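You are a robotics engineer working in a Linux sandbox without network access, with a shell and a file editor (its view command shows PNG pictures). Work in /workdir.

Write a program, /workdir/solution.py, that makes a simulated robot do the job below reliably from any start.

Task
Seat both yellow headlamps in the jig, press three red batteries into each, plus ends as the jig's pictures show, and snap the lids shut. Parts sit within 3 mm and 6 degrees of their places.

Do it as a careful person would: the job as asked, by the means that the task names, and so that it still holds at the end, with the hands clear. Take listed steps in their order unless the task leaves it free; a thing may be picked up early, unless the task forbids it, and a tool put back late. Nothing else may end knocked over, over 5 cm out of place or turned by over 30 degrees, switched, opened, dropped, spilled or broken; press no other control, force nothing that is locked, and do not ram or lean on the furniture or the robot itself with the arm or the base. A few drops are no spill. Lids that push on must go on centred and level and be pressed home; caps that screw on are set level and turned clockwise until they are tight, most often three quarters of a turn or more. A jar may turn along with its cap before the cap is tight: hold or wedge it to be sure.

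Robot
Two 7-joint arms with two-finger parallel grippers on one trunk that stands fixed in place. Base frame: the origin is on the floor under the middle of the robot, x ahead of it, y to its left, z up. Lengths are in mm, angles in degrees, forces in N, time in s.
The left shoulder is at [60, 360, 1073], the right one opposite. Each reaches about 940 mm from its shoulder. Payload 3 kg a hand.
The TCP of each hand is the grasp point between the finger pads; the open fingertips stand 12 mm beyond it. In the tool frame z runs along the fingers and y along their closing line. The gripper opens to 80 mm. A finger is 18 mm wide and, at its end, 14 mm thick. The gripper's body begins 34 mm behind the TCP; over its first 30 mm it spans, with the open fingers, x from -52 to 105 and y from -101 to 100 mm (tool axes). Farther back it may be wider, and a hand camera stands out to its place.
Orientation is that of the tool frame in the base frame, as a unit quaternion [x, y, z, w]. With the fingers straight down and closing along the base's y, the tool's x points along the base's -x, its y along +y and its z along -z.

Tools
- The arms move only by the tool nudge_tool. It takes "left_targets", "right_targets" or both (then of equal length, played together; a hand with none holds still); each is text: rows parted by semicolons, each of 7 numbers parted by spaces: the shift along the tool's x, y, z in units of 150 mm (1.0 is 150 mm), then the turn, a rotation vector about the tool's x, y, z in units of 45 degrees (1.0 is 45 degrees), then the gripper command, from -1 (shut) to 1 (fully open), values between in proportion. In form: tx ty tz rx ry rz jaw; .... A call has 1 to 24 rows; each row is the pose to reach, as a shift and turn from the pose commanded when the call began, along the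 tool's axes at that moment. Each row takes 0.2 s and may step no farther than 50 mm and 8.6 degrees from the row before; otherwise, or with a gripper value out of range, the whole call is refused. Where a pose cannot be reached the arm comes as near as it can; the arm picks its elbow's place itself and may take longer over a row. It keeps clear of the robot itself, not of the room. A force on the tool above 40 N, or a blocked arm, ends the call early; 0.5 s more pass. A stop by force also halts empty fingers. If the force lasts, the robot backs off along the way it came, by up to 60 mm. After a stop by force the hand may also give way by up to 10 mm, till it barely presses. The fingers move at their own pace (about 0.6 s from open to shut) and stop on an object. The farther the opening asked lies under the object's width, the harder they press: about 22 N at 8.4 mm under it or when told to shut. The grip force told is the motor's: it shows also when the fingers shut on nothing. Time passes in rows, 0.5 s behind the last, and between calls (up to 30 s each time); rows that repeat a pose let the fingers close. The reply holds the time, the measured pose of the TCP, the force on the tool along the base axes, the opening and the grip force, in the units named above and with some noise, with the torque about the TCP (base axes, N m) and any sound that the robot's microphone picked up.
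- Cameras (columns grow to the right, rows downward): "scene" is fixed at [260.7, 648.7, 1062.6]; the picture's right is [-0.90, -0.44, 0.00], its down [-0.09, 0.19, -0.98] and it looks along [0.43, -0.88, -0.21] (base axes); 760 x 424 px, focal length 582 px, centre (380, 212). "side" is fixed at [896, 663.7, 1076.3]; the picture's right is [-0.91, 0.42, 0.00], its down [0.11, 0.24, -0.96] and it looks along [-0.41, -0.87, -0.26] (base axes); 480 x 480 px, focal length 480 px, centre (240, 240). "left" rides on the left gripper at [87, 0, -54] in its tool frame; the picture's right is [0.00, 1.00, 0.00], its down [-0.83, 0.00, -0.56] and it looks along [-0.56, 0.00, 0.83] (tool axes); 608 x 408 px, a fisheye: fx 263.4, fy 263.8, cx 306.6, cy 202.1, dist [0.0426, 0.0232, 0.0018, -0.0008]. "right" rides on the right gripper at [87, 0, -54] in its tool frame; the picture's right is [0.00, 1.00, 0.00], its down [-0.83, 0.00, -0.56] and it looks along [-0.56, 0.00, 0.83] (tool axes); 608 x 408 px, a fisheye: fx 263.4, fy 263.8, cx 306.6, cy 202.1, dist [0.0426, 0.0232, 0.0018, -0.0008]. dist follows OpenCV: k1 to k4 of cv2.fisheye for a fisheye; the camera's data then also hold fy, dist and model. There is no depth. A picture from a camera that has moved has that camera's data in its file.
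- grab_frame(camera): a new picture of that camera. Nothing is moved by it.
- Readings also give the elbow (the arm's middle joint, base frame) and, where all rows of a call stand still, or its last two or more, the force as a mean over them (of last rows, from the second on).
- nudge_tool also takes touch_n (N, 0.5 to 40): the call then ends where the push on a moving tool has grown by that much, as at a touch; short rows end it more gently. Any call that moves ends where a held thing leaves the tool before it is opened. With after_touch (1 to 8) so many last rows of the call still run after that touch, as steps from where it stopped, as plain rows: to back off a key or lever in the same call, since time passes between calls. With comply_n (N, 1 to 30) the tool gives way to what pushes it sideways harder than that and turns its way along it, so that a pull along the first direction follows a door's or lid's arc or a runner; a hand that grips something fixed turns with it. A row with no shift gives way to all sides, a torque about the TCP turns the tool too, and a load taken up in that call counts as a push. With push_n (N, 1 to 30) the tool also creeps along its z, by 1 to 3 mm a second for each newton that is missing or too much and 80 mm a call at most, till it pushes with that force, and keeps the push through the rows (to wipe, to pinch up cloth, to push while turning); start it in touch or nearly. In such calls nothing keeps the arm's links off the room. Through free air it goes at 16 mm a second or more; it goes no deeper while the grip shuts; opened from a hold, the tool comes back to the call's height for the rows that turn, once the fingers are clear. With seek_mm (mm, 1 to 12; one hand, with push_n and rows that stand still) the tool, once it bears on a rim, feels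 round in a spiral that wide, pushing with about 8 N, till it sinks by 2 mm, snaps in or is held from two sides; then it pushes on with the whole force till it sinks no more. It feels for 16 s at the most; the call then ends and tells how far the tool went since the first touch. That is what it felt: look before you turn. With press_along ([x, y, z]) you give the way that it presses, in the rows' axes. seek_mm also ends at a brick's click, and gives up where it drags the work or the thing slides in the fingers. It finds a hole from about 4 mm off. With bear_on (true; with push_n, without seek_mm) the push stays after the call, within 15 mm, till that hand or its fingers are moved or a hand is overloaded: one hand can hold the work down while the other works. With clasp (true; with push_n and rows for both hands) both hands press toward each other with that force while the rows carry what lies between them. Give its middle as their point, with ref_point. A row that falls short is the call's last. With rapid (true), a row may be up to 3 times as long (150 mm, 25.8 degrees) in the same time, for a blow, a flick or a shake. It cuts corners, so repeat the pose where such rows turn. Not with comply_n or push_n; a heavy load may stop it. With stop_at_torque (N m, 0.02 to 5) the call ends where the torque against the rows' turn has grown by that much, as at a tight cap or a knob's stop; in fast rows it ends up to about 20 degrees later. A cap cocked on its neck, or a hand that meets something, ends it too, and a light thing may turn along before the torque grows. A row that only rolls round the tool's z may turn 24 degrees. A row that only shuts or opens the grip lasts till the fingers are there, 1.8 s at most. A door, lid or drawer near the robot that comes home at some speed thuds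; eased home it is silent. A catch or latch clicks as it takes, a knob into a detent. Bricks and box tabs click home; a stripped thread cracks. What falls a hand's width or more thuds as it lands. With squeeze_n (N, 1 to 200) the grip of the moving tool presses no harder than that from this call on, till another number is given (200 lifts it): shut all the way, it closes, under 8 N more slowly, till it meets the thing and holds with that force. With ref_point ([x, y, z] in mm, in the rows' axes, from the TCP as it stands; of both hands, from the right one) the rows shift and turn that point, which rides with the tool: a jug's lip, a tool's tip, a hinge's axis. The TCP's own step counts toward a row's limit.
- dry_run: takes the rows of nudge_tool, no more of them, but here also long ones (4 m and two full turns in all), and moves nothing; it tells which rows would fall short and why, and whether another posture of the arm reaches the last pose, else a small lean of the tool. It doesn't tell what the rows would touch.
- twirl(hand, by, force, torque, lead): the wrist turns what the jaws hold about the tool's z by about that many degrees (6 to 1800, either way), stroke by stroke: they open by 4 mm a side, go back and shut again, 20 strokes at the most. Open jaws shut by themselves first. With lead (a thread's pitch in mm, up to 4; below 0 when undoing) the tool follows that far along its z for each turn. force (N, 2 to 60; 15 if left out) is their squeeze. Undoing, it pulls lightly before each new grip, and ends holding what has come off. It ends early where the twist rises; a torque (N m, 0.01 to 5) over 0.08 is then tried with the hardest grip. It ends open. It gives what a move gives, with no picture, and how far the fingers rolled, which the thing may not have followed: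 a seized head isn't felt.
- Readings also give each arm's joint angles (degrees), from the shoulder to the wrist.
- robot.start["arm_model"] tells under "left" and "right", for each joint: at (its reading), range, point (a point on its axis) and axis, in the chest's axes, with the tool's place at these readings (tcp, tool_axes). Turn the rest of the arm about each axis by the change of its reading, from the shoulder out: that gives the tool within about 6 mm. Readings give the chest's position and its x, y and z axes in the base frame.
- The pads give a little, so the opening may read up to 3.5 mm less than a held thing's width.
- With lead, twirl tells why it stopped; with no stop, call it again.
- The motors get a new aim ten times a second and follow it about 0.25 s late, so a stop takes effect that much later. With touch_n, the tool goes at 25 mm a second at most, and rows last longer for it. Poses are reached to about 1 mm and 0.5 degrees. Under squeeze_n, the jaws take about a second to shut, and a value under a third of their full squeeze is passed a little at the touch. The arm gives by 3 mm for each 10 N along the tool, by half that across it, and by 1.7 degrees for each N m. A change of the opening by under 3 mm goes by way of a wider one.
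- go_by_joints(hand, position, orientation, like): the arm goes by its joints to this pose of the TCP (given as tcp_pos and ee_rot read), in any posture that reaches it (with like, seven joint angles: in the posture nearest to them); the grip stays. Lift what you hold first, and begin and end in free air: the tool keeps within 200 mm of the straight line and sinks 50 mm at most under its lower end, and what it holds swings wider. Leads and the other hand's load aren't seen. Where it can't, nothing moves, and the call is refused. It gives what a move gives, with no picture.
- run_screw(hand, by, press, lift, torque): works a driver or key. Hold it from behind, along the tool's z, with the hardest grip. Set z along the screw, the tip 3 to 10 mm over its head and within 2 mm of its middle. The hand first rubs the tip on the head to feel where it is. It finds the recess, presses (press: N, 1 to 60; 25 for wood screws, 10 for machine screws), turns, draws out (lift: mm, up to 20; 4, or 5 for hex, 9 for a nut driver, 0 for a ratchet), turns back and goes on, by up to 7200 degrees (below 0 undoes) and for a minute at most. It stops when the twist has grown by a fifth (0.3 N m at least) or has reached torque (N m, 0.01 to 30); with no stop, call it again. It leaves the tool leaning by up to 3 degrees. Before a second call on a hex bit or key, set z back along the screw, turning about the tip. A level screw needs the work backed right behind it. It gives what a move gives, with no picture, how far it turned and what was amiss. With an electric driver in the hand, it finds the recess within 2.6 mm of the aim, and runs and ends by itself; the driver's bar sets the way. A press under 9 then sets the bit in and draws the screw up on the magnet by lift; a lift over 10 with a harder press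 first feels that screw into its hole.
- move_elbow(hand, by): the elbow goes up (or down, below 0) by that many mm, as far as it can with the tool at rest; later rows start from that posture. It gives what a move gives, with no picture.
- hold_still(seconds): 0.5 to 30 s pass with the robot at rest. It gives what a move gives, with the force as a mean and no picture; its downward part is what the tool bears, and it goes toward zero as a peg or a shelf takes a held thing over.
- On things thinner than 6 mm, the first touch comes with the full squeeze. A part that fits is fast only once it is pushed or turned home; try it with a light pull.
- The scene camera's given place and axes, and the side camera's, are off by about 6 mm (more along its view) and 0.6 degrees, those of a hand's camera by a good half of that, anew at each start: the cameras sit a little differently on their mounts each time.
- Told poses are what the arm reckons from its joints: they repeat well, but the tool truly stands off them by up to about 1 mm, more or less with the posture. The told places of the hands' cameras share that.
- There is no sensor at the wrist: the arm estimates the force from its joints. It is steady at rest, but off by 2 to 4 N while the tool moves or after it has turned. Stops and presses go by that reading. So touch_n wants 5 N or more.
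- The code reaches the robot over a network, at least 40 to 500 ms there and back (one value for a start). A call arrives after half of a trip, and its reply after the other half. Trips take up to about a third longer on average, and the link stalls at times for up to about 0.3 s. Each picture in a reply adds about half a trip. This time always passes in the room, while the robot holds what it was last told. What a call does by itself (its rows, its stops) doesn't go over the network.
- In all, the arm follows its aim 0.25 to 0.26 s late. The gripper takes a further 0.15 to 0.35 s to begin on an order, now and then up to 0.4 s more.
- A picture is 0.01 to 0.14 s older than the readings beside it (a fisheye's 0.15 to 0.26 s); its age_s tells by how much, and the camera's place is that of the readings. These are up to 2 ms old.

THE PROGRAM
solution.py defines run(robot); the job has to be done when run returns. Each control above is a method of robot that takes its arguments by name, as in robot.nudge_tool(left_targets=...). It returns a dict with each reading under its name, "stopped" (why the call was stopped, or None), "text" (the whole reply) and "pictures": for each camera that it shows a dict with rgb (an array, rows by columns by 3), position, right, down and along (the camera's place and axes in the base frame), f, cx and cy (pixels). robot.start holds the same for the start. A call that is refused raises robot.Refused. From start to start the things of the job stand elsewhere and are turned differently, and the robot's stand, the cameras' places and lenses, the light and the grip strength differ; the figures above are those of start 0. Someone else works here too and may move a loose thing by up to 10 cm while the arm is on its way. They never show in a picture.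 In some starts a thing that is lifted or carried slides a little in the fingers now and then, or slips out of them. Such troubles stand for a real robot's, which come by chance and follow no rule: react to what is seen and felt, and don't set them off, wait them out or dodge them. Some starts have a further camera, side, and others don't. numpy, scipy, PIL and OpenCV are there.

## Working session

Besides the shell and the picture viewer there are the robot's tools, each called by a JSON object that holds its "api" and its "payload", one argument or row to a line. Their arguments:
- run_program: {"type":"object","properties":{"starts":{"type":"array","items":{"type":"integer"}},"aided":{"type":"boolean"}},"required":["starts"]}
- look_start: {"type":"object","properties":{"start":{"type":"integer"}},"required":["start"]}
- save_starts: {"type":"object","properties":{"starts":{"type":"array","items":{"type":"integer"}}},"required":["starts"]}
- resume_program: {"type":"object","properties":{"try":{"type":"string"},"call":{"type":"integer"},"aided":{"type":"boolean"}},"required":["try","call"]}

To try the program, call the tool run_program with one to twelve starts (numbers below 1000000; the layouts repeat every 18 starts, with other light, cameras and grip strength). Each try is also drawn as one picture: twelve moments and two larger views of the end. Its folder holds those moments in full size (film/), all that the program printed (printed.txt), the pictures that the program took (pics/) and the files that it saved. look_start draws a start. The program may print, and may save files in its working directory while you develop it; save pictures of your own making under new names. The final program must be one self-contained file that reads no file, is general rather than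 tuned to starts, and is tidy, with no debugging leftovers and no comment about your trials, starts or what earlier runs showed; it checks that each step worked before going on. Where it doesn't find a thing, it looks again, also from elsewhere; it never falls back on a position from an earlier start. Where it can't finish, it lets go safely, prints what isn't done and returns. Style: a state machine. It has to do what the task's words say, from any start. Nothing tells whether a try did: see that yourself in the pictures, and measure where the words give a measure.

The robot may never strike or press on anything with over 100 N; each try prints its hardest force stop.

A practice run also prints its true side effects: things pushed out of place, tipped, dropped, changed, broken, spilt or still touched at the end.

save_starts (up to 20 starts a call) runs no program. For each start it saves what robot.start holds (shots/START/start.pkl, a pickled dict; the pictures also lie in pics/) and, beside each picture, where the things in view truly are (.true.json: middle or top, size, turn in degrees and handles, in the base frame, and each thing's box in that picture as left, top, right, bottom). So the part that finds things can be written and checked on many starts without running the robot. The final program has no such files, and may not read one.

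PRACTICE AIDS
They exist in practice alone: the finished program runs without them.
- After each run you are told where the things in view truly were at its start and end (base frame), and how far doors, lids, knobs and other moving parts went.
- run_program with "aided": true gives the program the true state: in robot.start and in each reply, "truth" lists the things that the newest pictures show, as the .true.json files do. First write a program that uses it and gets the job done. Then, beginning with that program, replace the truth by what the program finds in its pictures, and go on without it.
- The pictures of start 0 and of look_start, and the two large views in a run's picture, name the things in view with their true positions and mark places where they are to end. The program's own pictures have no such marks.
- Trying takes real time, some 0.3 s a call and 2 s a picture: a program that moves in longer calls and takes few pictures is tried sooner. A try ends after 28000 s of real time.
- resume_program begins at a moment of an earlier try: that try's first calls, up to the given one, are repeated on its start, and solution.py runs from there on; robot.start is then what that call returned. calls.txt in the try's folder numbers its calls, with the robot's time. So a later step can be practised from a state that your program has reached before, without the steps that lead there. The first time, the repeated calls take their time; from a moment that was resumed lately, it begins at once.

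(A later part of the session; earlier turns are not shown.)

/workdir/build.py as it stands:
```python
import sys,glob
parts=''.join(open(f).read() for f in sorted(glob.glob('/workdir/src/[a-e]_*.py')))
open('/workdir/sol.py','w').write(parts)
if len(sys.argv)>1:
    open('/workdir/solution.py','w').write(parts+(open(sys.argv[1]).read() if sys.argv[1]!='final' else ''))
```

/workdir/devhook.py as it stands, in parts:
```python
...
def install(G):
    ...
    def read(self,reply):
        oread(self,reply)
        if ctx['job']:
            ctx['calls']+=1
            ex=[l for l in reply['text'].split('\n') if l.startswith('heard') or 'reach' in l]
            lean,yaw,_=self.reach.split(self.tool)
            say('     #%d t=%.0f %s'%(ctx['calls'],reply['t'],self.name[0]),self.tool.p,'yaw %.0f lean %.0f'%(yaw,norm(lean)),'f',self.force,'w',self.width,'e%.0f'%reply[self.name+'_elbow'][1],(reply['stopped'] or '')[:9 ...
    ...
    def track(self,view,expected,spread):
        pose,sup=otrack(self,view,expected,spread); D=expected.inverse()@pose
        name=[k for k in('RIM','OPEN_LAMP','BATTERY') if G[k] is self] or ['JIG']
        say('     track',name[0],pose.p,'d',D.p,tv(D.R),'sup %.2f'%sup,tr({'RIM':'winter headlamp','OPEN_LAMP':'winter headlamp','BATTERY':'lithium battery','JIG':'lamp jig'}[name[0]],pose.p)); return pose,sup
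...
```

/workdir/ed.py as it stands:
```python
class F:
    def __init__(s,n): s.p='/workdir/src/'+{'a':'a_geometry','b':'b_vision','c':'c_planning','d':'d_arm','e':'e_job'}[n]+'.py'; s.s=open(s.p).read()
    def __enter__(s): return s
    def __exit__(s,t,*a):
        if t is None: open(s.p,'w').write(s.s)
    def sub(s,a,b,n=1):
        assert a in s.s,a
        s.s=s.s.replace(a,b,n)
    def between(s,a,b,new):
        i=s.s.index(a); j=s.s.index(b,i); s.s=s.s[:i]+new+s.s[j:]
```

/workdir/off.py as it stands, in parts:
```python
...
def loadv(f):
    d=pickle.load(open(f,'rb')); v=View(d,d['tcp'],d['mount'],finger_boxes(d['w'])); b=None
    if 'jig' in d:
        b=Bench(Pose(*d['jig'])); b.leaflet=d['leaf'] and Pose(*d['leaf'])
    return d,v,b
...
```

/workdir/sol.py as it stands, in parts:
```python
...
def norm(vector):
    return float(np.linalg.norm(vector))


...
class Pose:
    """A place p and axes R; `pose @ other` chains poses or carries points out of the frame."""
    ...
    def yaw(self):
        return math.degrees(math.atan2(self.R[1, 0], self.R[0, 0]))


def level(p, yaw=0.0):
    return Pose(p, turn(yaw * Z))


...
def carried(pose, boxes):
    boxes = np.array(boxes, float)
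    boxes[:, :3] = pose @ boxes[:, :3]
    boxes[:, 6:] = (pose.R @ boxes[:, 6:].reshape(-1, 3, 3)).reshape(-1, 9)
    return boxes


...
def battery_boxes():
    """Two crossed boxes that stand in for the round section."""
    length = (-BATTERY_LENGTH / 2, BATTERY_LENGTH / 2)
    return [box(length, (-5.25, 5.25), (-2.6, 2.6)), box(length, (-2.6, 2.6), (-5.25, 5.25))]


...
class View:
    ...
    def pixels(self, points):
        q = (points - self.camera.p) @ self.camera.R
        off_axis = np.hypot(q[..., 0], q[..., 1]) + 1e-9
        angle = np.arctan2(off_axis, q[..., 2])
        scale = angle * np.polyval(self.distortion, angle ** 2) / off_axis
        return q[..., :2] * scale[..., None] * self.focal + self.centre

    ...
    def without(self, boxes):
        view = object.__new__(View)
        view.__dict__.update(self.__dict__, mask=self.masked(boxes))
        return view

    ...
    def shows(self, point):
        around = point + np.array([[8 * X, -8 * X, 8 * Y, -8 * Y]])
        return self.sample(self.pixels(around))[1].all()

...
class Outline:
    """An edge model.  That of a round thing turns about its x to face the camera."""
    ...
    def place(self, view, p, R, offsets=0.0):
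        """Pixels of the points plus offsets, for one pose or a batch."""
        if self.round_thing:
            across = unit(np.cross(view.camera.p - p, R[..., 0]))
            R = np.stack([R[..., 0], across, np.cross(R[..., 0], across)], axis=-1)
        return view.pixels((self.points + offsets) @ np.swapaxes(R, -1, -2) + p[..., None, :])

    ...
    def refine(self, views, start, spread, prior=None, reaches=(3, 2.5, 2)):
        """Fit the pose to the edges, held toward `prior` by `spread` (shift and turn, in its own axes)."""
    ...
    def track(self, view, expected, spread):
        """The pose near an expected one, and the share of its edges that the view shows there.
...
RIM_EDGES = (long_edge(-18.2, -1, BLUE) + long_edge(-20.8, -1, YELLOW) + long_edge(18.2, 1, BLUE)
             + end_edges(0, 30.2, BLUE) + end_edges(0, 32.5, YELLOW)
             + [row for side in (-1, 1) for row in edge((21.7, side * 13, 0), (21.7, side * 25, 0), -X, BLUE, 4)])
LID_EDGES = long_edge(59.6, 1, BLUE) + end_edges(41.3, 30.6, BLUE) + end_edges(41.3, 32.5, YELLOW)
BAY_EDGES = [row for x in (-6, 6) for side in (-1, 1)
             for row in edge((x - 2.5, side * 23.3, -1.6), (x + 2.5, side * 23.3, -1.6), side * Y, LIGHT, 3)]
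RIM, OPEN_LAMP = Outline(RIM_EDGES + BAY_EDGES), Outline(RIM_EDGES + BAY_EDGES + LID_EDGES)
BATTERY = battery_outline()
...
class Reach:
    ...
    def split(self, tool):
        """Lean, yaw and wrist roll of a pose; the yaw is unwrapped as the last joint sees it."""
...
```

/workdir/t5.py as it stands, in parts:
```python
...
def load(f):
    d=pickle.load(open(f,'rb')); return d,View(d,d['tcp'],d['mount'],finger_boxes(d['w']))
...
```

```bash
cd /workdir && sed -n 1,62p runs/036_start39668/log.txt | cut -c1-200; cat off.py
```

```text
locate 
     pic v001
     pic v002
     #3 t=3 r [ 549.9 -263.4 1048.7] yaw 0 lean 0 f [-0.2  0.2 -0.2] w 80.0 e-350  
     #4 t=4 r [ 449.7 -349.7 1029.8] yaw 0 lean 0 f [0.8 0.  0. ] w 80.0 e-353  
     #5 t=7 l [732.9  92.7 862.3] yaw -60 lean 0 f [1.  1.6 1.7] w 80.0 e286  
     pic v003
     #7 t=9 l [592.3 222.  946.6] yaw -30 lean 0 f [-1.4  1.8  0.5] w 80.0 e335  
     #8 t=11 l [ 449.6  350.1 1030. ] yaw -0 lean 0 f [-0.9  2.3  1.1] w 80.0 e351  
     #9 t=15 r [733.9  49.6 863.2] yaw 60 lean 0 f [ 1.3 -1.7 -0.5] w 80.0 e-215  
     pic v004
     #11 t=29 r [783.2  55.  900.9] yaw 180 lean 12 f [ 2.  -2.1 -1.9] w 80.0 e-233  
     pic v005
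choose@12 [('b', 903, -181, 745, 0), ('b', 690, -88, 755, 0), ('b', 843, 245, 755, 0), ('b', 792, -184, 755, 0), ('l', 643, 93, 768, 0), ('l', 663, 232, 774, 0), ('b', 646, -2, 745, 0), ('b', 845, -17
look [844.5 -17.4 755.5]
     plan right ends open 57 [742.8 -79.9 755.6] cost 9.8 0.2s
     #13 t=31 r [773.6 -40.6 845.9] yaw 195 lean 12 f [ 1.8 -2.1 -2.6] w 80.0 e-306  
     pic v006
     plan right ends open 57 [742.8 -79.9 755.6] cost 9.6 0.1s
aim 
     #15 t=35 r [846.4 -16.5 798.2] yaw 195 lean 25 f [ 2.2 -2.5 -3.4] w 57.0 e-263  
     pic v007
     tri [843.4 -16.8 755.6] -> [843.5 -17.4 757.5] yaw 105 tilt 3 [88. 88.] TRUE [843.0, -18.0, 756.0] y105.0 t0
     #17 t=36 r [845.3 -16.7 781.8] yaw 195 lean 25 f [ 2.4 -1.8 -1.9] w 57.0 e-260  
grasp 
     #18 t=38 r [845.9 -16.3 766.5] yaw 194 lean 25 f [-0.5  0.8 -0.2] w 57.0 e-256  
     #19 t=40 r [845.6 -16.1 766. ] yaw 194 lean 25 f [ 0.6  0.6 -0.2] w 43.8 e-256  
     #20 t=42 r [845.6 -15.8 798.7] yaw 194 lean 25 f [-0.4  0.5 -1.7] w 43.8 e-262  
carry 
     #21 t=44 r [750.  -80.  796.2] yaw 180 lean 0 f [0.8 0.3 0.5] w 43.8 e-310  
     MOVED winter headlamp [650. 238. 756.]
     pic v008
set_down 
     #23 t=46 r [749.5 -80.7 775.7] yaw 180 lean 0 f [-0.1 -0.1  0.5] w 43.8 e-309  
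     #24 t=48 r [750.1 -79.4 764.8] yaw 180 lean 0 f [-0.5 -0.7 -0.2] w 43.8 e-306 stopped in row 8 (right hand): the force on the tool changed by as much as was asked; the  
     #25 t=49 r [749.4 -79.6 764.8] yaw 180 lean 0 f [ 0.2 -0.6 -1.1] w 52.8 e-306  
     #26 t=51 r [749.7 -79.8 804.5] yaw 180 lean 0 f [ 0.9  0.3 -1.1] w 52.8 e-310  
choose@26 [('b', 843, 245, 755, 0), ('l', 643, 93, 768, 0), ('l', 663, 232, 774, 0), ('b', 646, -2, 745, 0), ('b', 903, -181, 744, 0), ('b', 689, -88, 756, 0), ('b', 789, -186, 754, 0), ('b', 743, -80
look [643.5  92.8 768.2]
     plan left lamp open 80 (1,) cost 2.0 0.2s
     #27 t=55 r [ 600.6 -216.2  917.5] yaw 90 lean 0 f [ 0.7  1.2 -0.3] w 52.8 e-350  
     #28 t=57 r [ 449.2 -350.1 1030.1] yaw -0 lean 0 f [-2.5  2.2  1.1] w 52.8 e-353  
     #29 t=60 l [687.7 140.8 912.5] yaw 47 lean 0 f [-0.2 -2.5  3.2] w 80.0 e307  
     pic v009
     plan left lamp open 80 (1,) cost 0.0 0.1s
aim 
     #31 t=63 l [635.3  95.  798.7] yaw 46 lean 14 f [ 0.6 -0.2  0.8] w 80.0 e262  
     pic v010
     tri [642.2  94.9 767.9] -> [642.3  94.8 767.4] yaw 47 tilt 13 [49. 88.] TRUE [646.0, 94.0, 756.0] y136.0 t12
     #33 t=64 l [638.9  95.1 782.5] yaw 46 lean 13 f [-0.5  1.5  2.7] w 80.0 e260  
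grasp 
     #34 t=66 l [642.7  94.7 767.4] yaw 46 lean 12 f [ 0.5 -0.1 -0.6] w 80.0 e256  
     #35 t=68 l [643.   94.9 767.1] yaw 47 lean 12 f [-0.3  1.5 -0.6] w 65.2 e255  
     #36 t=69 l [635.6  94.8 797.9] yaw 47 lean 12 f [-0.6 -2.  -1.4] w 65.2 e262  
carry 
     #37 t=72 l [784.1 120.2 818.8] yaw 0 lean 0 f [ 1.9  0.5 -3.6] w 65.2 e297  
     pic v011
     track OPEN_LAMP [783.6 120.2 819. ] d [-0.5  0.  -0.3] [ 0.3  1.4 -0.4] sup 0.73 TRUE [785.0, 120.0, 808.0] y90.0 t0
     track JIG [767.9  71.2 766.4] d [0.1 1.2 0. ] [0. 0. 0.] sup 1.00 TRUE [768.0, 70.0, 762.0] y-90.0 t0
seat_lamp 
     #39 t=74 l [785.2 121.  800. ] yaw 0 lean 1 f [-0.8  1.5 -1.6] w 65.2 e297  
     #40 t=76 l [784.6 120.1 788.7] yaw 1 lean 1 f [ 2.7 -1.4 -1. ] w 65.2 e296 stopped in row 8 (left hand): the force on the tool changed by as much as was asked; the c 
import sol
from sol import *
import pickle,time,sys,types
np.set_printoptions(precision=1,suppress=True,linewidth=190)
START=pickle.load(open('/workdir/shots/0/start.pkl','rb'))
def newjob():
    j=Job(types.SimpleNamespace(start=START,Refused=KeyError)); j.arm=j.arms['right']; return j
def fromplan(f):
    d=pickle.load(open(f,'rb')); j=newjob(); j.bench=Bench(Pose(*d['jig'])); j.bench.leaflet=Pose(*d['leaf']); j.polarity=d['pol']; j.arm=j.arms[d['hand']]
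    j.loose=[Thing(k,Pose(p,R),setbacks=n) for k,p,R,n in d['loose']]; j.seats={k:Seat(Pose(p,R),l,laid=f,pressed=set(f)) for k,(p,R,l,f) in d['seats'].items()}
    j.bench.occupied=set(j.seats); return j,j.loose[d["k"]]
def loadv(f):
    d=pickle.load(open(f,'rb')); v=View(d,d['tcp'],d['mount'],finger_boxes(d['w'])); b=None
    if 'jig' in d:
        b=Bench(Pose(*d['jig'])); b.leaflet=d['leaf'] and Pose(*d['leaf'])
    return d,v,b
def desc(s):
    if s is None: return 'NONE'
    if isinstance(s,Tow): return 'tow %s %s'%(s.hand,s.stroke)
    return '%s-%s o%d l%.0f %s c%.1f'%(s.hand[0],s.grip.style,s.grip.opening,angle_between(-Z,s.start().R[:,2]),s.place or s.target.p,s.cost)
```

```bash
cd /workdir && cat > t42.py <<'EOF'
from off import *
import glob
for r in ('035','036'):
  for f in sorted(glob.glob('runs/%s_start39668/v0*.pkl'%r))[:14]:
    d=pickle.load(open(f,'rb'))
    print(r,f[-8:],d['hand'],d['state'],[(t['centre'],t['yaw'],t.get('tilt')) for t in d['truth'] if t['name']=='winter headlamp' and t['centre'][1]>180])
EOF
python t42.py; head -14 runs/036_start39668/calls.txt | cut -c1-260
```

```text
035 v001.pkl left locate [([666.0, 240.0, 761.0], -83.0, 22)]
035 v002.pkl right locate [([666.0, 240.0, 761.0], -83.0, 22)]
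035 v003.pkl left locate [([666.0, 240.0, 761.0], -83.0, 22)]
035 v004.pkl right locate [([666.0, 240.0, 761.0], -83.0, 22)]
035 v005.pkl right locate [([666.0, 240.0, 761.0], -83.0, 22)]
035 v006.pkl right look [([666.0, 240.0, 761.0], -83.0, 22)]
035 v007.pkl right aim [([666.0, 240.0, 761.0], -83.0, 22)]
035 v008.pkl right carry [([650.0, 238.0, 756.0], -90.0, 18)]
035 v009.pkl left look [([650.0, 238.0, 756.0], -90.0, 18)]
035 v010.pkl left aim [([650.0, 238.0, 756.0], -90.0, 18)]
035 v011.pkl left carry [([650.0, 238.0, 756.0], -90.0, 18)]
035 v012.pkl left seat_lamp [([650.0, 238.0, 756.0], -90.0, 18)]
035 v013.pkl left look [([650.0, 238.0, 756.0], -90.0, 18)]
035 v014.pkl left aim [([650.0, 238.0, 756.0], -90.0, 18)]
036 v001.pkl left locate [([666.0, 240.0, 761.0], -83.0, 22)]
036 v002.pkl right locate [([666.0, 240.0, 761.0], -83.0, 22)]
036 v003.pkl left locate [([666.0, 240.0, 761.0], -83.0, 22)]
036 v004.pkl right locate [([666.0, 240.0, 761.0], -83.0, 22)]
036 v005.pkl right locate [([666.0, 240.0, 761.0], -83.0, 22)]
036 v006.pkl right look [([666.0, 240.0, 761.0], -83.0, 22)]
036 v007.pkl right aim [([666.0, 240.0, 761.0], -83.0, 22)]
036 v008.pkl right carry [([650.0, 238.0, 756.0], -89.0, 18)]
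036 v009.pkl left look [([650.0, 238.0, 756.0], -89.0, 18)]
036 v010.pkl left aim [([650.0, 238.0, 756.0], -89.0, 18)]
036 v011.pkl left carry [([650.0, 238.0, 756.0], -90.0, 18)]
036 v012.pkl left check_lamp [([650.0, 238.0, 756.0], -90.0, 18)]
036 v013.pkl left look [([650.0, 238.0, 756.0], -90.0, 18)]
036 v014.pkl left aim [([650.0, 238.0, 756.0], -90.0, 18)]
1 0.1 s grab_frame
2 0.4 s grab_frame
3 2.8 s nudge_tool
4 4.3 s go_by_joints
5 7.2 s nudge_tool
6 7.3 s grab_frame
7 9.4 s nudge_tool
8 11.1 s go_by_joints
9 14.7 s nudge_tool
10 14.8 s grab_frame
11 28.6 s nudge_tool
12 28.7 s grab_frame
13 31.1 s nudge_tool
14 31.2 s grab_frame
```

```bash
cd /workdir && cat > rimstat.py <<'EOF'
import re,glob,numpy as np,sys
np.set_printoptions(precision=2,suppress=True,linewidth=200)
num=lambda s:np.array(re.findall(r'-?\d+\.?\d*',s),float)
rows=[]
for r in sorted(glob.glob('/workdir/runs/0[23]*/log.txt')):
    if int(r.split('/')[3][:3])<22: continue
    state='';pic=''
    for l in open(r):
        if not l.startswith(' '): state=l.split()[0]
        if 'pic v' in l: pic=l.split()[1]
        if 'track RIM' in l and 'TRUE' in l:
            o=num(l); e=o[:2]-o[10:12]
            if np.abs(e).max()<10: rows.append((r.split('/')[3],pic,state,e,o[9],o[3:5]))
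for st in ('carry','inspect'):
    E=np.array([x[3] for x in rows if x[2]==st]); print(st,len(E),E.mean(0),E.std(0))
    runs={x[0] for x in rows}
    for x in rows:
        if x[2]==st:
            m=np.median([y[3] for y in rows if y[0]==x[0]],axis=0)
            if np.abs(x[3]-m).max()>1.5: print('  ',x,m)
EOF
python rimstat.py
```

```text
carry 136 [-0.09  0.32] [0.68 0.59]
   ('023_start12', 'v029', 'carry', array([-1.3,  0.7]), np.float64(0.55), array([ 0.3, -0.3])) [ 0.1 -0.9]
   ('023_start23', 'v039', 'carry', array([1. , 1.7]), np.float64(0.41), array([0.1, 3.5])) [ 0.3 -0.1]
   ('023_start27', 'v031', 'carry', array([0.8, 0.2]), np.float64(0.65), array([-0. ,  0.7])) [-0.75  0.2 ]
   ('024_start16', 'v044', 'carry', array([ 0.5, -0.9]), np.float64(0.69), array([ 1.3, -0. ])) [-1.1  0.4]
   ('024_start38', 'v026', 'carry', array([1. , 0.9]), np.float64(0.46), array([1.6, 2.7])) [-0.75  0.1 ]
   ('024_start38', 'v036', 'carry', array([1.1, 0. ]), np.float64(0.49), array([0.7, 0.8])) [-0.75  0.1 ]
   ('028_start7021', 'v049', 'carry', array([-2.4, -0.1]), np.float64(0.64), array([-1. ,  0.3])) [-0.45  0.3 ]
   ('036_start7021', 'v051', 'carry', array([-0.4, -1.2]), np.float64(0.5), array([ 1.7, -0.8])) [-0.35  0.6 ]
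inspect 310 [-0.47  0.15] [0.67 0.96]
   ('022_start5', 'v030', 'inspect', array([-0.1, -1.3]), np.float64(0.71), array([-0.2, -1.2])) [-1.1  0.6]
   ('022_start6', 'v042', 'inspect', array([-0.5, -6.5]), np.float64(0.42), array([-0.9, -6.4])) [-0.4  0.3]
   ('022_start6', 'v049', 'inspect', array([-0.7, -6.1]), np.float64(0.41), array([-0.2, -5.1])) [-0.4  0.3]
   ('022_start7', 'v039', 'inspect', array([-0.7, -1.4]), np.float64(0.6), array([-1.2, -1.2])) [0.5 0.3]
   ('023_start12', 'v030', 'inspect', array([-0.8,  0.6]), np.float64(0.59), array([ 0.8, -0.4])) [ 0.1 -0.9]
   ('023_start23', 'v025', 'inspect', array([ 0.1, -1.7]), np.float64(0.64), array([-1.3, -0.9])) [ 0.3 -0.1]
   ('023_start23', 'v026', 'inspect', array([ 0.3, -1.9]), np.float64(0.69), array([-1.2, -1.2])) [ 0.3 -0.1]
   ('023_start23', 'v031', 'inspect', array([-1.6, -0.1]), np.float64(0.64), array([-2.5,  1.7])) [ 0.3 -0.1]
   ('024_start53', 'v047', 'inspect', array([ 0.1, -1.5]), np.float64(0.67), array([-0.8, -0. ])) [0.1 0.3]
   ('024_start53', 'v048', 'inspect', array([-0.6, -1.6]), np.float64(0.71), array([-0.5, -0.1])) [0.1 0.3]
   ('025_start24', 'v047', 'inspect', array([ 0.1, -7. ]), np.float64(0.41), array([ 1.6, -6.4])) [0.3 0. ]
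```

```bash
cd /workdir && cat > t43.py <<'EOF'
from off import *
import cv2
tiles=[]
for f,pocket in (('runs/036_start7021/v051.pkl',1),('runs/028_start7021/v049.pkl',None),('runs/023_start23/v039.pkl',None)):
    d,v,b=loadv(f)
    if pocket is None: pocket=min(d['seats'],key=lambda k:norm(d['seats'][k][0][:2]-d['tcp'][:2]))
    seat=Pose(*d['seats'][pocket][:2])
    T=min((t for t in d['truth'] if t['name']=='lithium battery'),key=lambda t:norm(np.array(t['centre'])-d['tcp']))
    bp=level(np.array(T['centre']),T['yaw'])
    v=v.without(carried(bp,battery_boxes()))
    sp=np.r_[1.5, 1.5, 0.3, 0.3, 0.3, 1.5]
    print(f,'pocket',b.pocket(pocket).p,'seat',seat.p)
    p1,s1=RIM.track(v,b.pocket(pocket),sp); print(' from pocket',p1.p,s1)
    p2,s2=RIM.track(v,seat,sp); print(' from seat',p2.p,s2)
    p3,s3=RIM.refine([v],seat,sp,b.pocket(pocket)); print(' refine seat',p3.p,s3)
    p4,s4=OPEN_LAMP.track(v,b.pocket(pocket),sp); print(' open lamp',p4.p,s4)
    k=5; c=v.pixels(seat.p[None])[0]; x0,y0=int(c[0])-80,int(c[1])-70
    im=d['rgb'].copy(); im=(im*(0.6+0.4*v.mask[...,None])).astype(np.uint8)
    im=cv2.resize(im[max(y0,0):y0+130,x0:x0+160],None,fx=k,fy=k,interpolation=cv2.INTER_CUBIC); y0=max(y0,0)
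    for p,col in ((p1,(255,0,0)),(p3,(0,255,0))):
        for q in RIM.place(v,p.p,p.R): cv2.circle(im,(int((q[0]-x0+.5)*k),int((q[1]-y0+.5)*k)),2,col,-1)
    tiles.append(cv2.resize(im,(800,650)))
cv2.imwrite('tmp/m.png',np.hstack(tiles[:2])[...,::-1])
EOF
python t43.py
```

```text
runs/036_start7021/v051.pkl pocket [734.  169.5 788. ] seat [736.  171.4 788. ]
 from pocket [735.6 168.8 788. ] 0.5
 from seat [735.6 171.4 787.9] 0.5
 refine seat [735.5 171.4 787.9] [0.5]
 open lamp [735.8 171.2 788.1] 0.5283018867924528
runs/028_start7021/v049.pkl pocket [734.1 168.6 787.3] seat [735.2 169.1 787.3]
 from pocket [733.6 168.9 786.6] 0.6410256410256411
 from seat [733.7 168.9 786.5] 0.6410256410256411
 refine seat [731.9 169.5 787.7] [0.6]
 open lamp [733.7 168.9 786.6] 0.5948275862068966
runs/023_start23/v039.pkl pocket [736.3 -31.7 789.4] seat [736.3 -30.3 789.4]
 from pocket [737.  -31.9 789.5] 0.43103448275862066
 from seat [737.  -29.4 789.5] 0.43103448275862066
 refine seat [737.  -31.9 789.5] [0.4]
 open lamp [736.3 -29.7 788.8] 0.4791666666666667
```

View /workdir/tmp/m.png

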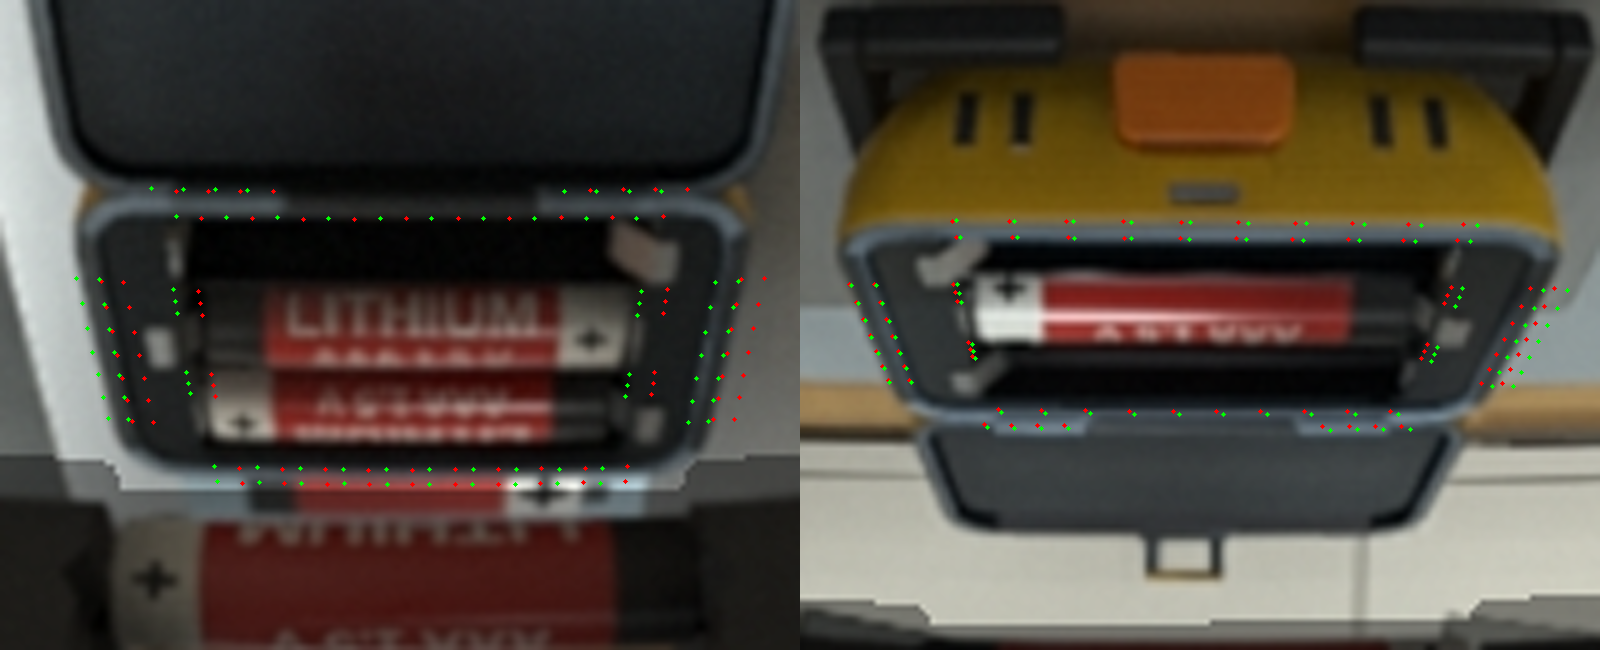

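```bash
cd /workdir && cat > rimstat2.py <<'EOF'
from off import *
import glob
from multiprocessing import Pool
sp=np.r_[1.5, 1.5, 0.3, 0.3, 0.3, 1.5]
def job(f):
    d,v,b=loadv(f)
    if d['state'] not in('carry','inspect') or not d.get('seats') or not d['truth']: return None
    L=[t for t in d['truth'] if t['name']=='winter headlamp' and abs(t['centre'][2]-777)<2]
    if not L: return None
    if d['state']=='carry':
        B=[t for t in d['truth'] if t['name']=='lithium battery' and norm(np.array(t['centre'])-d['tcp'])<15]
        if not B: return None
        pocket=min(d['seats'],key=lambda k:norm(d['seats'][k][0][:2]-B[0]['centre'][:2]))
        if norm(d['seats'][pocket][0][:2]-B[0]['centre'][:2])>20: return None
        v=v.without(carried(level(np.array(B[0]['centre']),B[0]['yaw']),battery_boxes()))
    else:
        pocket=min(d['seats'],key=lambda k:abs(norm(d['seats'][k][0]-v.camera.p)-150))
    seat=Pose(*d['seats'][pocket][:2])
    T=min(L,key=lambda t:norm(np.array(t['centre'])-seat.p))
    if norm((np.array(T['centre'])-seat.p)[:2])>12: return None
    out=[RIM.track(v,b.pocket(pocket),sp),OPEN_LAMP.track(v,b.pocket(pocket),sp),RIM.track(v,seat,sp),OPEN_LAMP.track(v,seat,sp)]
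    return f,d['state'],d['hand'],[np.r_[p.p[:2]-T['centre'][:2],p.yaw()-(T['yaw']-90),s] for p,s in out]
if __name__=='__main__':
    fs=[f for r in('022','023','024','025','026','027','028','029','035','036') for f in sorted(glob.glob('runs/%s_*/v*.pkl'%r))]
    with Pool(2) as P: R=[r for r in P.map(job,fs,8) if r]
    pickle.dump(R,open('tmp/rimstat.pkl','wb')); print(len(R))
EOF
time OMP_NUM_THREADS=1 OPENBLAS_NUM_THREADS=1 python rimstat2.py && cat > t44.py <<'EOF'
import pickle,numpy as np
np.set_printoptions(precision=2,suppress=True,linewidth=200)
R=pickle.load(open('tmp/rimstat.pkl','rb'))
for st in('carry','inspect'):
    S=[r for r in R if r[1]==st]; E=np.array([r[3] for r in S])
    for k,n in enumerate(('rim/pocket','open/pocket','rim/seat','open/seat')):
        e=E[:,k]; print(st,len(S),n.ljust(12),'mean',e.mean(0),'std',e.std(0),'>1.5:',(np.abs(e[:,:2]-np.median(e[:,:2],0))>1.5).sum(0),'minsup',np.sort(e[:,3])[:4])
    for r,e in zip(S,E):
        if np.abs(e[:,:2]-e[0,:2]).max()>1.3: print('   ',r[0][5:],r[2],*e[:,[0,1,3]])
EOF
python t44.py
```

```text
446
carry 136 rim/pocket   mean [-0.11  0.27 -0.06  0.59] std [0.67 0.63 0.48 0.07] >1.5: [3 6] minsup [0.43 0.44 0.45 0.45]
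carry 136 open/pocket  mean [ 0.02  0.29 -0.14  0.6 ] std [0.58 0.56 0.42 0.06] >1.5: [2 2] minsup [0.47 0.47 0.48 0.49]
carry 136 rim/seat     mean [-0.1   0.34 -0.09  0.59] std [0.67 0.6  0.49 0.07] >1.5: [3 4] minsup [0.42 0.43 0.43 0.45]
carry 136 open/seat    mean [ 0.03  0.29 -0.14  0.6 ] std [0.58 0.57 0.42 0.06] >1.5: [2 2] minsup [0.42 0.47 0.49 0.49]
    023_start23/v039.pkl right [ 1.   -1.9   0.43] [0.28 0.25 0.48] [0.98 0.56 0.43] [0.28 0.26 0.49]
    024_start38/v021.pkl right [-0.18  0.71  0.46] [-0.13  0.66  0.51] [-0.33  2.51  0.45] [-0.21  0.29  0.42]
    024_start53/v059.pkl right [ 0.35 -1.73  0.44] [0.26 0.75 0.55] [0.32 0.87 0.43] [0.28 0.79 0.55]
    036_start7021/v051.pkl left [-0.36 -1.24  0.5 ] [-0.17  1.23  0.53] [-0.39  1.43  0.5 ] [-0.15  1.26  0.53]
inspect 310 rim/pocket   mean [-0.49  0.22 -0.02  0.61] std [0.69 0.7  0.41 0.07] >1.5: [ 7 15] minsup [0.28 0.42 0.44 0.45]
inspect 310 open/pocket  mean [-0.45  0.21 -0.03  0.56] std [0.67 0.69 0.39 0.06] >1.5: [ 5 15] minsup [0.4  0.4  0.42 0.42]
inspect 310 rim/seat     mean [-0.48  0.2  -0.03  0.61] std [0.67 0.81 0.41 0.07] >1.5: [ 6 16] minsup [0.41 0.42 0.44 0.45]
inspect 310 open/seat    mean [-0.45  0.19 -0.04  0.56] std [0.67 0.81 0.4  0.06] >1.5: [ 5 18] minsup [0.39 0.4  0.42 0.42]
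    025_start24/v047.pkl right [-2.83 -0.21  0.28] [0.15 0.01 0.46] [ 0.11 -0.06  0.5 ] [0.17 0.03 0.45]
    025_start24/v048.pkl right [-0.61 -0.38  0.62] [-0.5  -0.45  0.63] [-0.72 -7.18  0.41] [-0.57 -7.24  0.39]
real	2m39.510s
user	4m13.336s
sys	0m8.172s
```

```bash
cd /workdir && cat > t45.py <<'EOF'
from off import *
import glob
from multiprocessing import Pool
sp=np.r_[1.5, 1.5, 0.3, 0.3, 0.3, 1.5]
def job(f):
    d,v,b=loadv(f)
    if b is None or len(d['seats'])==2 or not d['truth']: return []
    out=[]
    for k in (0,1):
        P=b.pocket(k)
        if k not in d['seats'] and norm(P.p-v.camera.p)<230 and v.shows(P.p) and all(norm((np.array(t['centre'])-P.p)[:2])>40 for t in d['truth'] if t['name']=='winter headlamp'):
            out.append((RIM.track(v,P,sp)[1],OPEN_LAMP.track(v,P,sp)[1]))
    return out
if __name__=='__main__':
    fs=[f for r in('023','024','029','035','036') for f in sorted(glob.glob('runs/%s_*/v0[01]*.pkl'%r))]
    with Pool(2) as P: R=np.array(sum(P.map(job,fs,8),[]))
    print(len(R),np.sort(R[:,0])[-10:]*100,np.sort(R[:,1])[-10:]*100)
EOF
OMP_NUM_THREADS=1 OPENBLAS_NUM_THREADS=1 python t45.py; grep -n "RIM" src/*.py
```

```text
209 [30.8 30.8 30.8 30.8 30.8 30.8 32.1 32.1 32.1 34.6] [23.3 24.1 24.1 24.1 24.1 24.2 25.  25.  25.2 27.5]
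src/b_vision.py:238:RIM_EDGES = (long_edge(-18.2, -1, BLUE) + long_edge(-20.8, -1, YELLOW) + long_edge(18.2, 1, BLUE)
src/b_vision.py:244:RIM, OPEN_LAMP = Outline(RIM_EDGES + BAY_EDGES), Outline(RIM_EDGES + BAY_EDGES + LID_EDGES)
src/e_job.py:206:        pose, support = RIM.track(view, self.bench.pocket(pocket), np.r_[1.5, 1.5, 0.3, 0.3, 0.3, 1.5])
```

```bash
cd /workdir && cat > t46.py <<'EOF'
from ed import *
with F('b') as f:
    f.sub('RIM, OPEN_LAMP = Outline(RIM_EDGES + BAY_EDGES), Outline(RIM_EDGES + BAY_EDGES + LID_EDGES)','OPEN_LAMP = Outline(RIM_EDGES + BAY_EDGES + LID_EDGES)')
with F('e') as f:
    f.sub('''RIM.track(view, self.bench.pocket(pocket), np.r_[1.5, 1.5, 0.3, 0.3, 0.3, 1.5])
        seat = self.seats[pocket]
        if support < 0.35:''','''OPEN_LAMP.track(view, self.bench.pocket(pocket), np.r_[1.5, 1.5, 0.3, 0.3, 0.3, 1.5])
        seat = self.seats[pocket]
        if support < 0.32:''')
s=open('devhook.py').read().replace("for k in('RIM','OPEN_LAMP','BATTERY')","for k in('OPEN_LAMP','BATTERY')"); open('devhook.py','w').write(s)
EOF
python t46.py; python build.py; cat > t47.py <<'EOF'
from off import *
import cv2
ims=[]
for f in ('v022','v023'):
    d,v,b=loadv('runs/036_start39668/%s.pkl'%f)
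    p=level((833.2,242.5,756.1),-167); k=2
    im=cv2.resize((d['rgb']*(0.6+0.4*v.mask[...,None])).astype(np.uint8),None,fx=k,fy=k)
    for q in BATTERY.place(v,p.p,p.R): cv2.circle(im,(int((q[0]+.5)*k),int((q[1]+.5)*k)),1,(0,255,0),-1)
    ims.append(im[:,250:1000])
cv2.imwrite('tmp/m.png',np.hstack(ims)[...,::-1])
EOF
python t47.py
```

```text
(no output)
```

View /workdir/tmp/m.png

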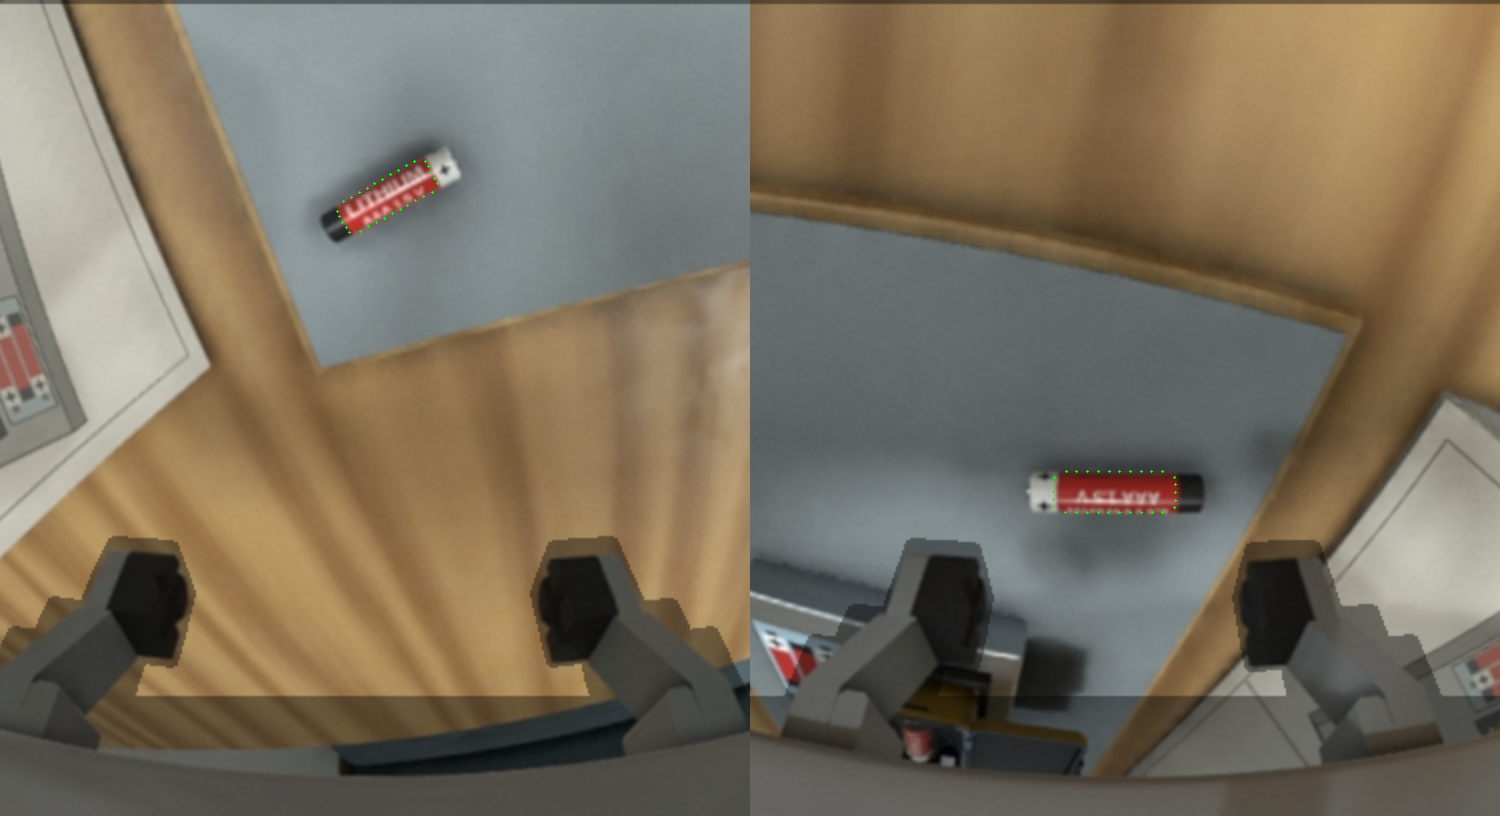

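```bash
cd /workdir && python build.py final && cp solution.py final_v5.py && rm -rf src_v5 && cp -r src src_v5 && python -c "
import ast,sys
s=open('solution.py').read(); t=ast.parse(s)
names={n.id for n in ast.walk(t) if isinstance(n,ast.Name) and isinstance(n.ctx,ast.Load)}|{n.attr for n in ast.walk(t) if isinstance(n,ast.Attribute)}
for n in ast.walk(t):
    if isinstance(n,(ast.FunctionDef,ast.ClassDef)) and n.name not in names and '\"%s\"'%n.name not in s: print('unused',n.name)
for n in t.body:
    if isinstance(n,ast.Assign):
        for m in ast.walk(n.targets[0]):
            if isinstance(m,ast.Name) and m.id not in names: print('unused',m.id)
print(len(s.split('\n')),'open(' in s,'truth' in s)"; python -c "print([(s,s%18) for s in (25365,28824,30769,32426,34335,36064,38009,50414,51311,52202,53103,54004)])"
```

```text
unused __init__
unused __matmul__
unused __init__
unused __init__
unused __init__
unused __init__
unused __init__
unused __init__
unused __init__
1906 False False
[(25365, 3), (28824, 6), (30769, 7), (32426, 8), (34335, 9), (36064, 10), (38009, 11), (50414, 14), (51311, 11), (52202, 2), (53103, 3), (54004, 4)]
```

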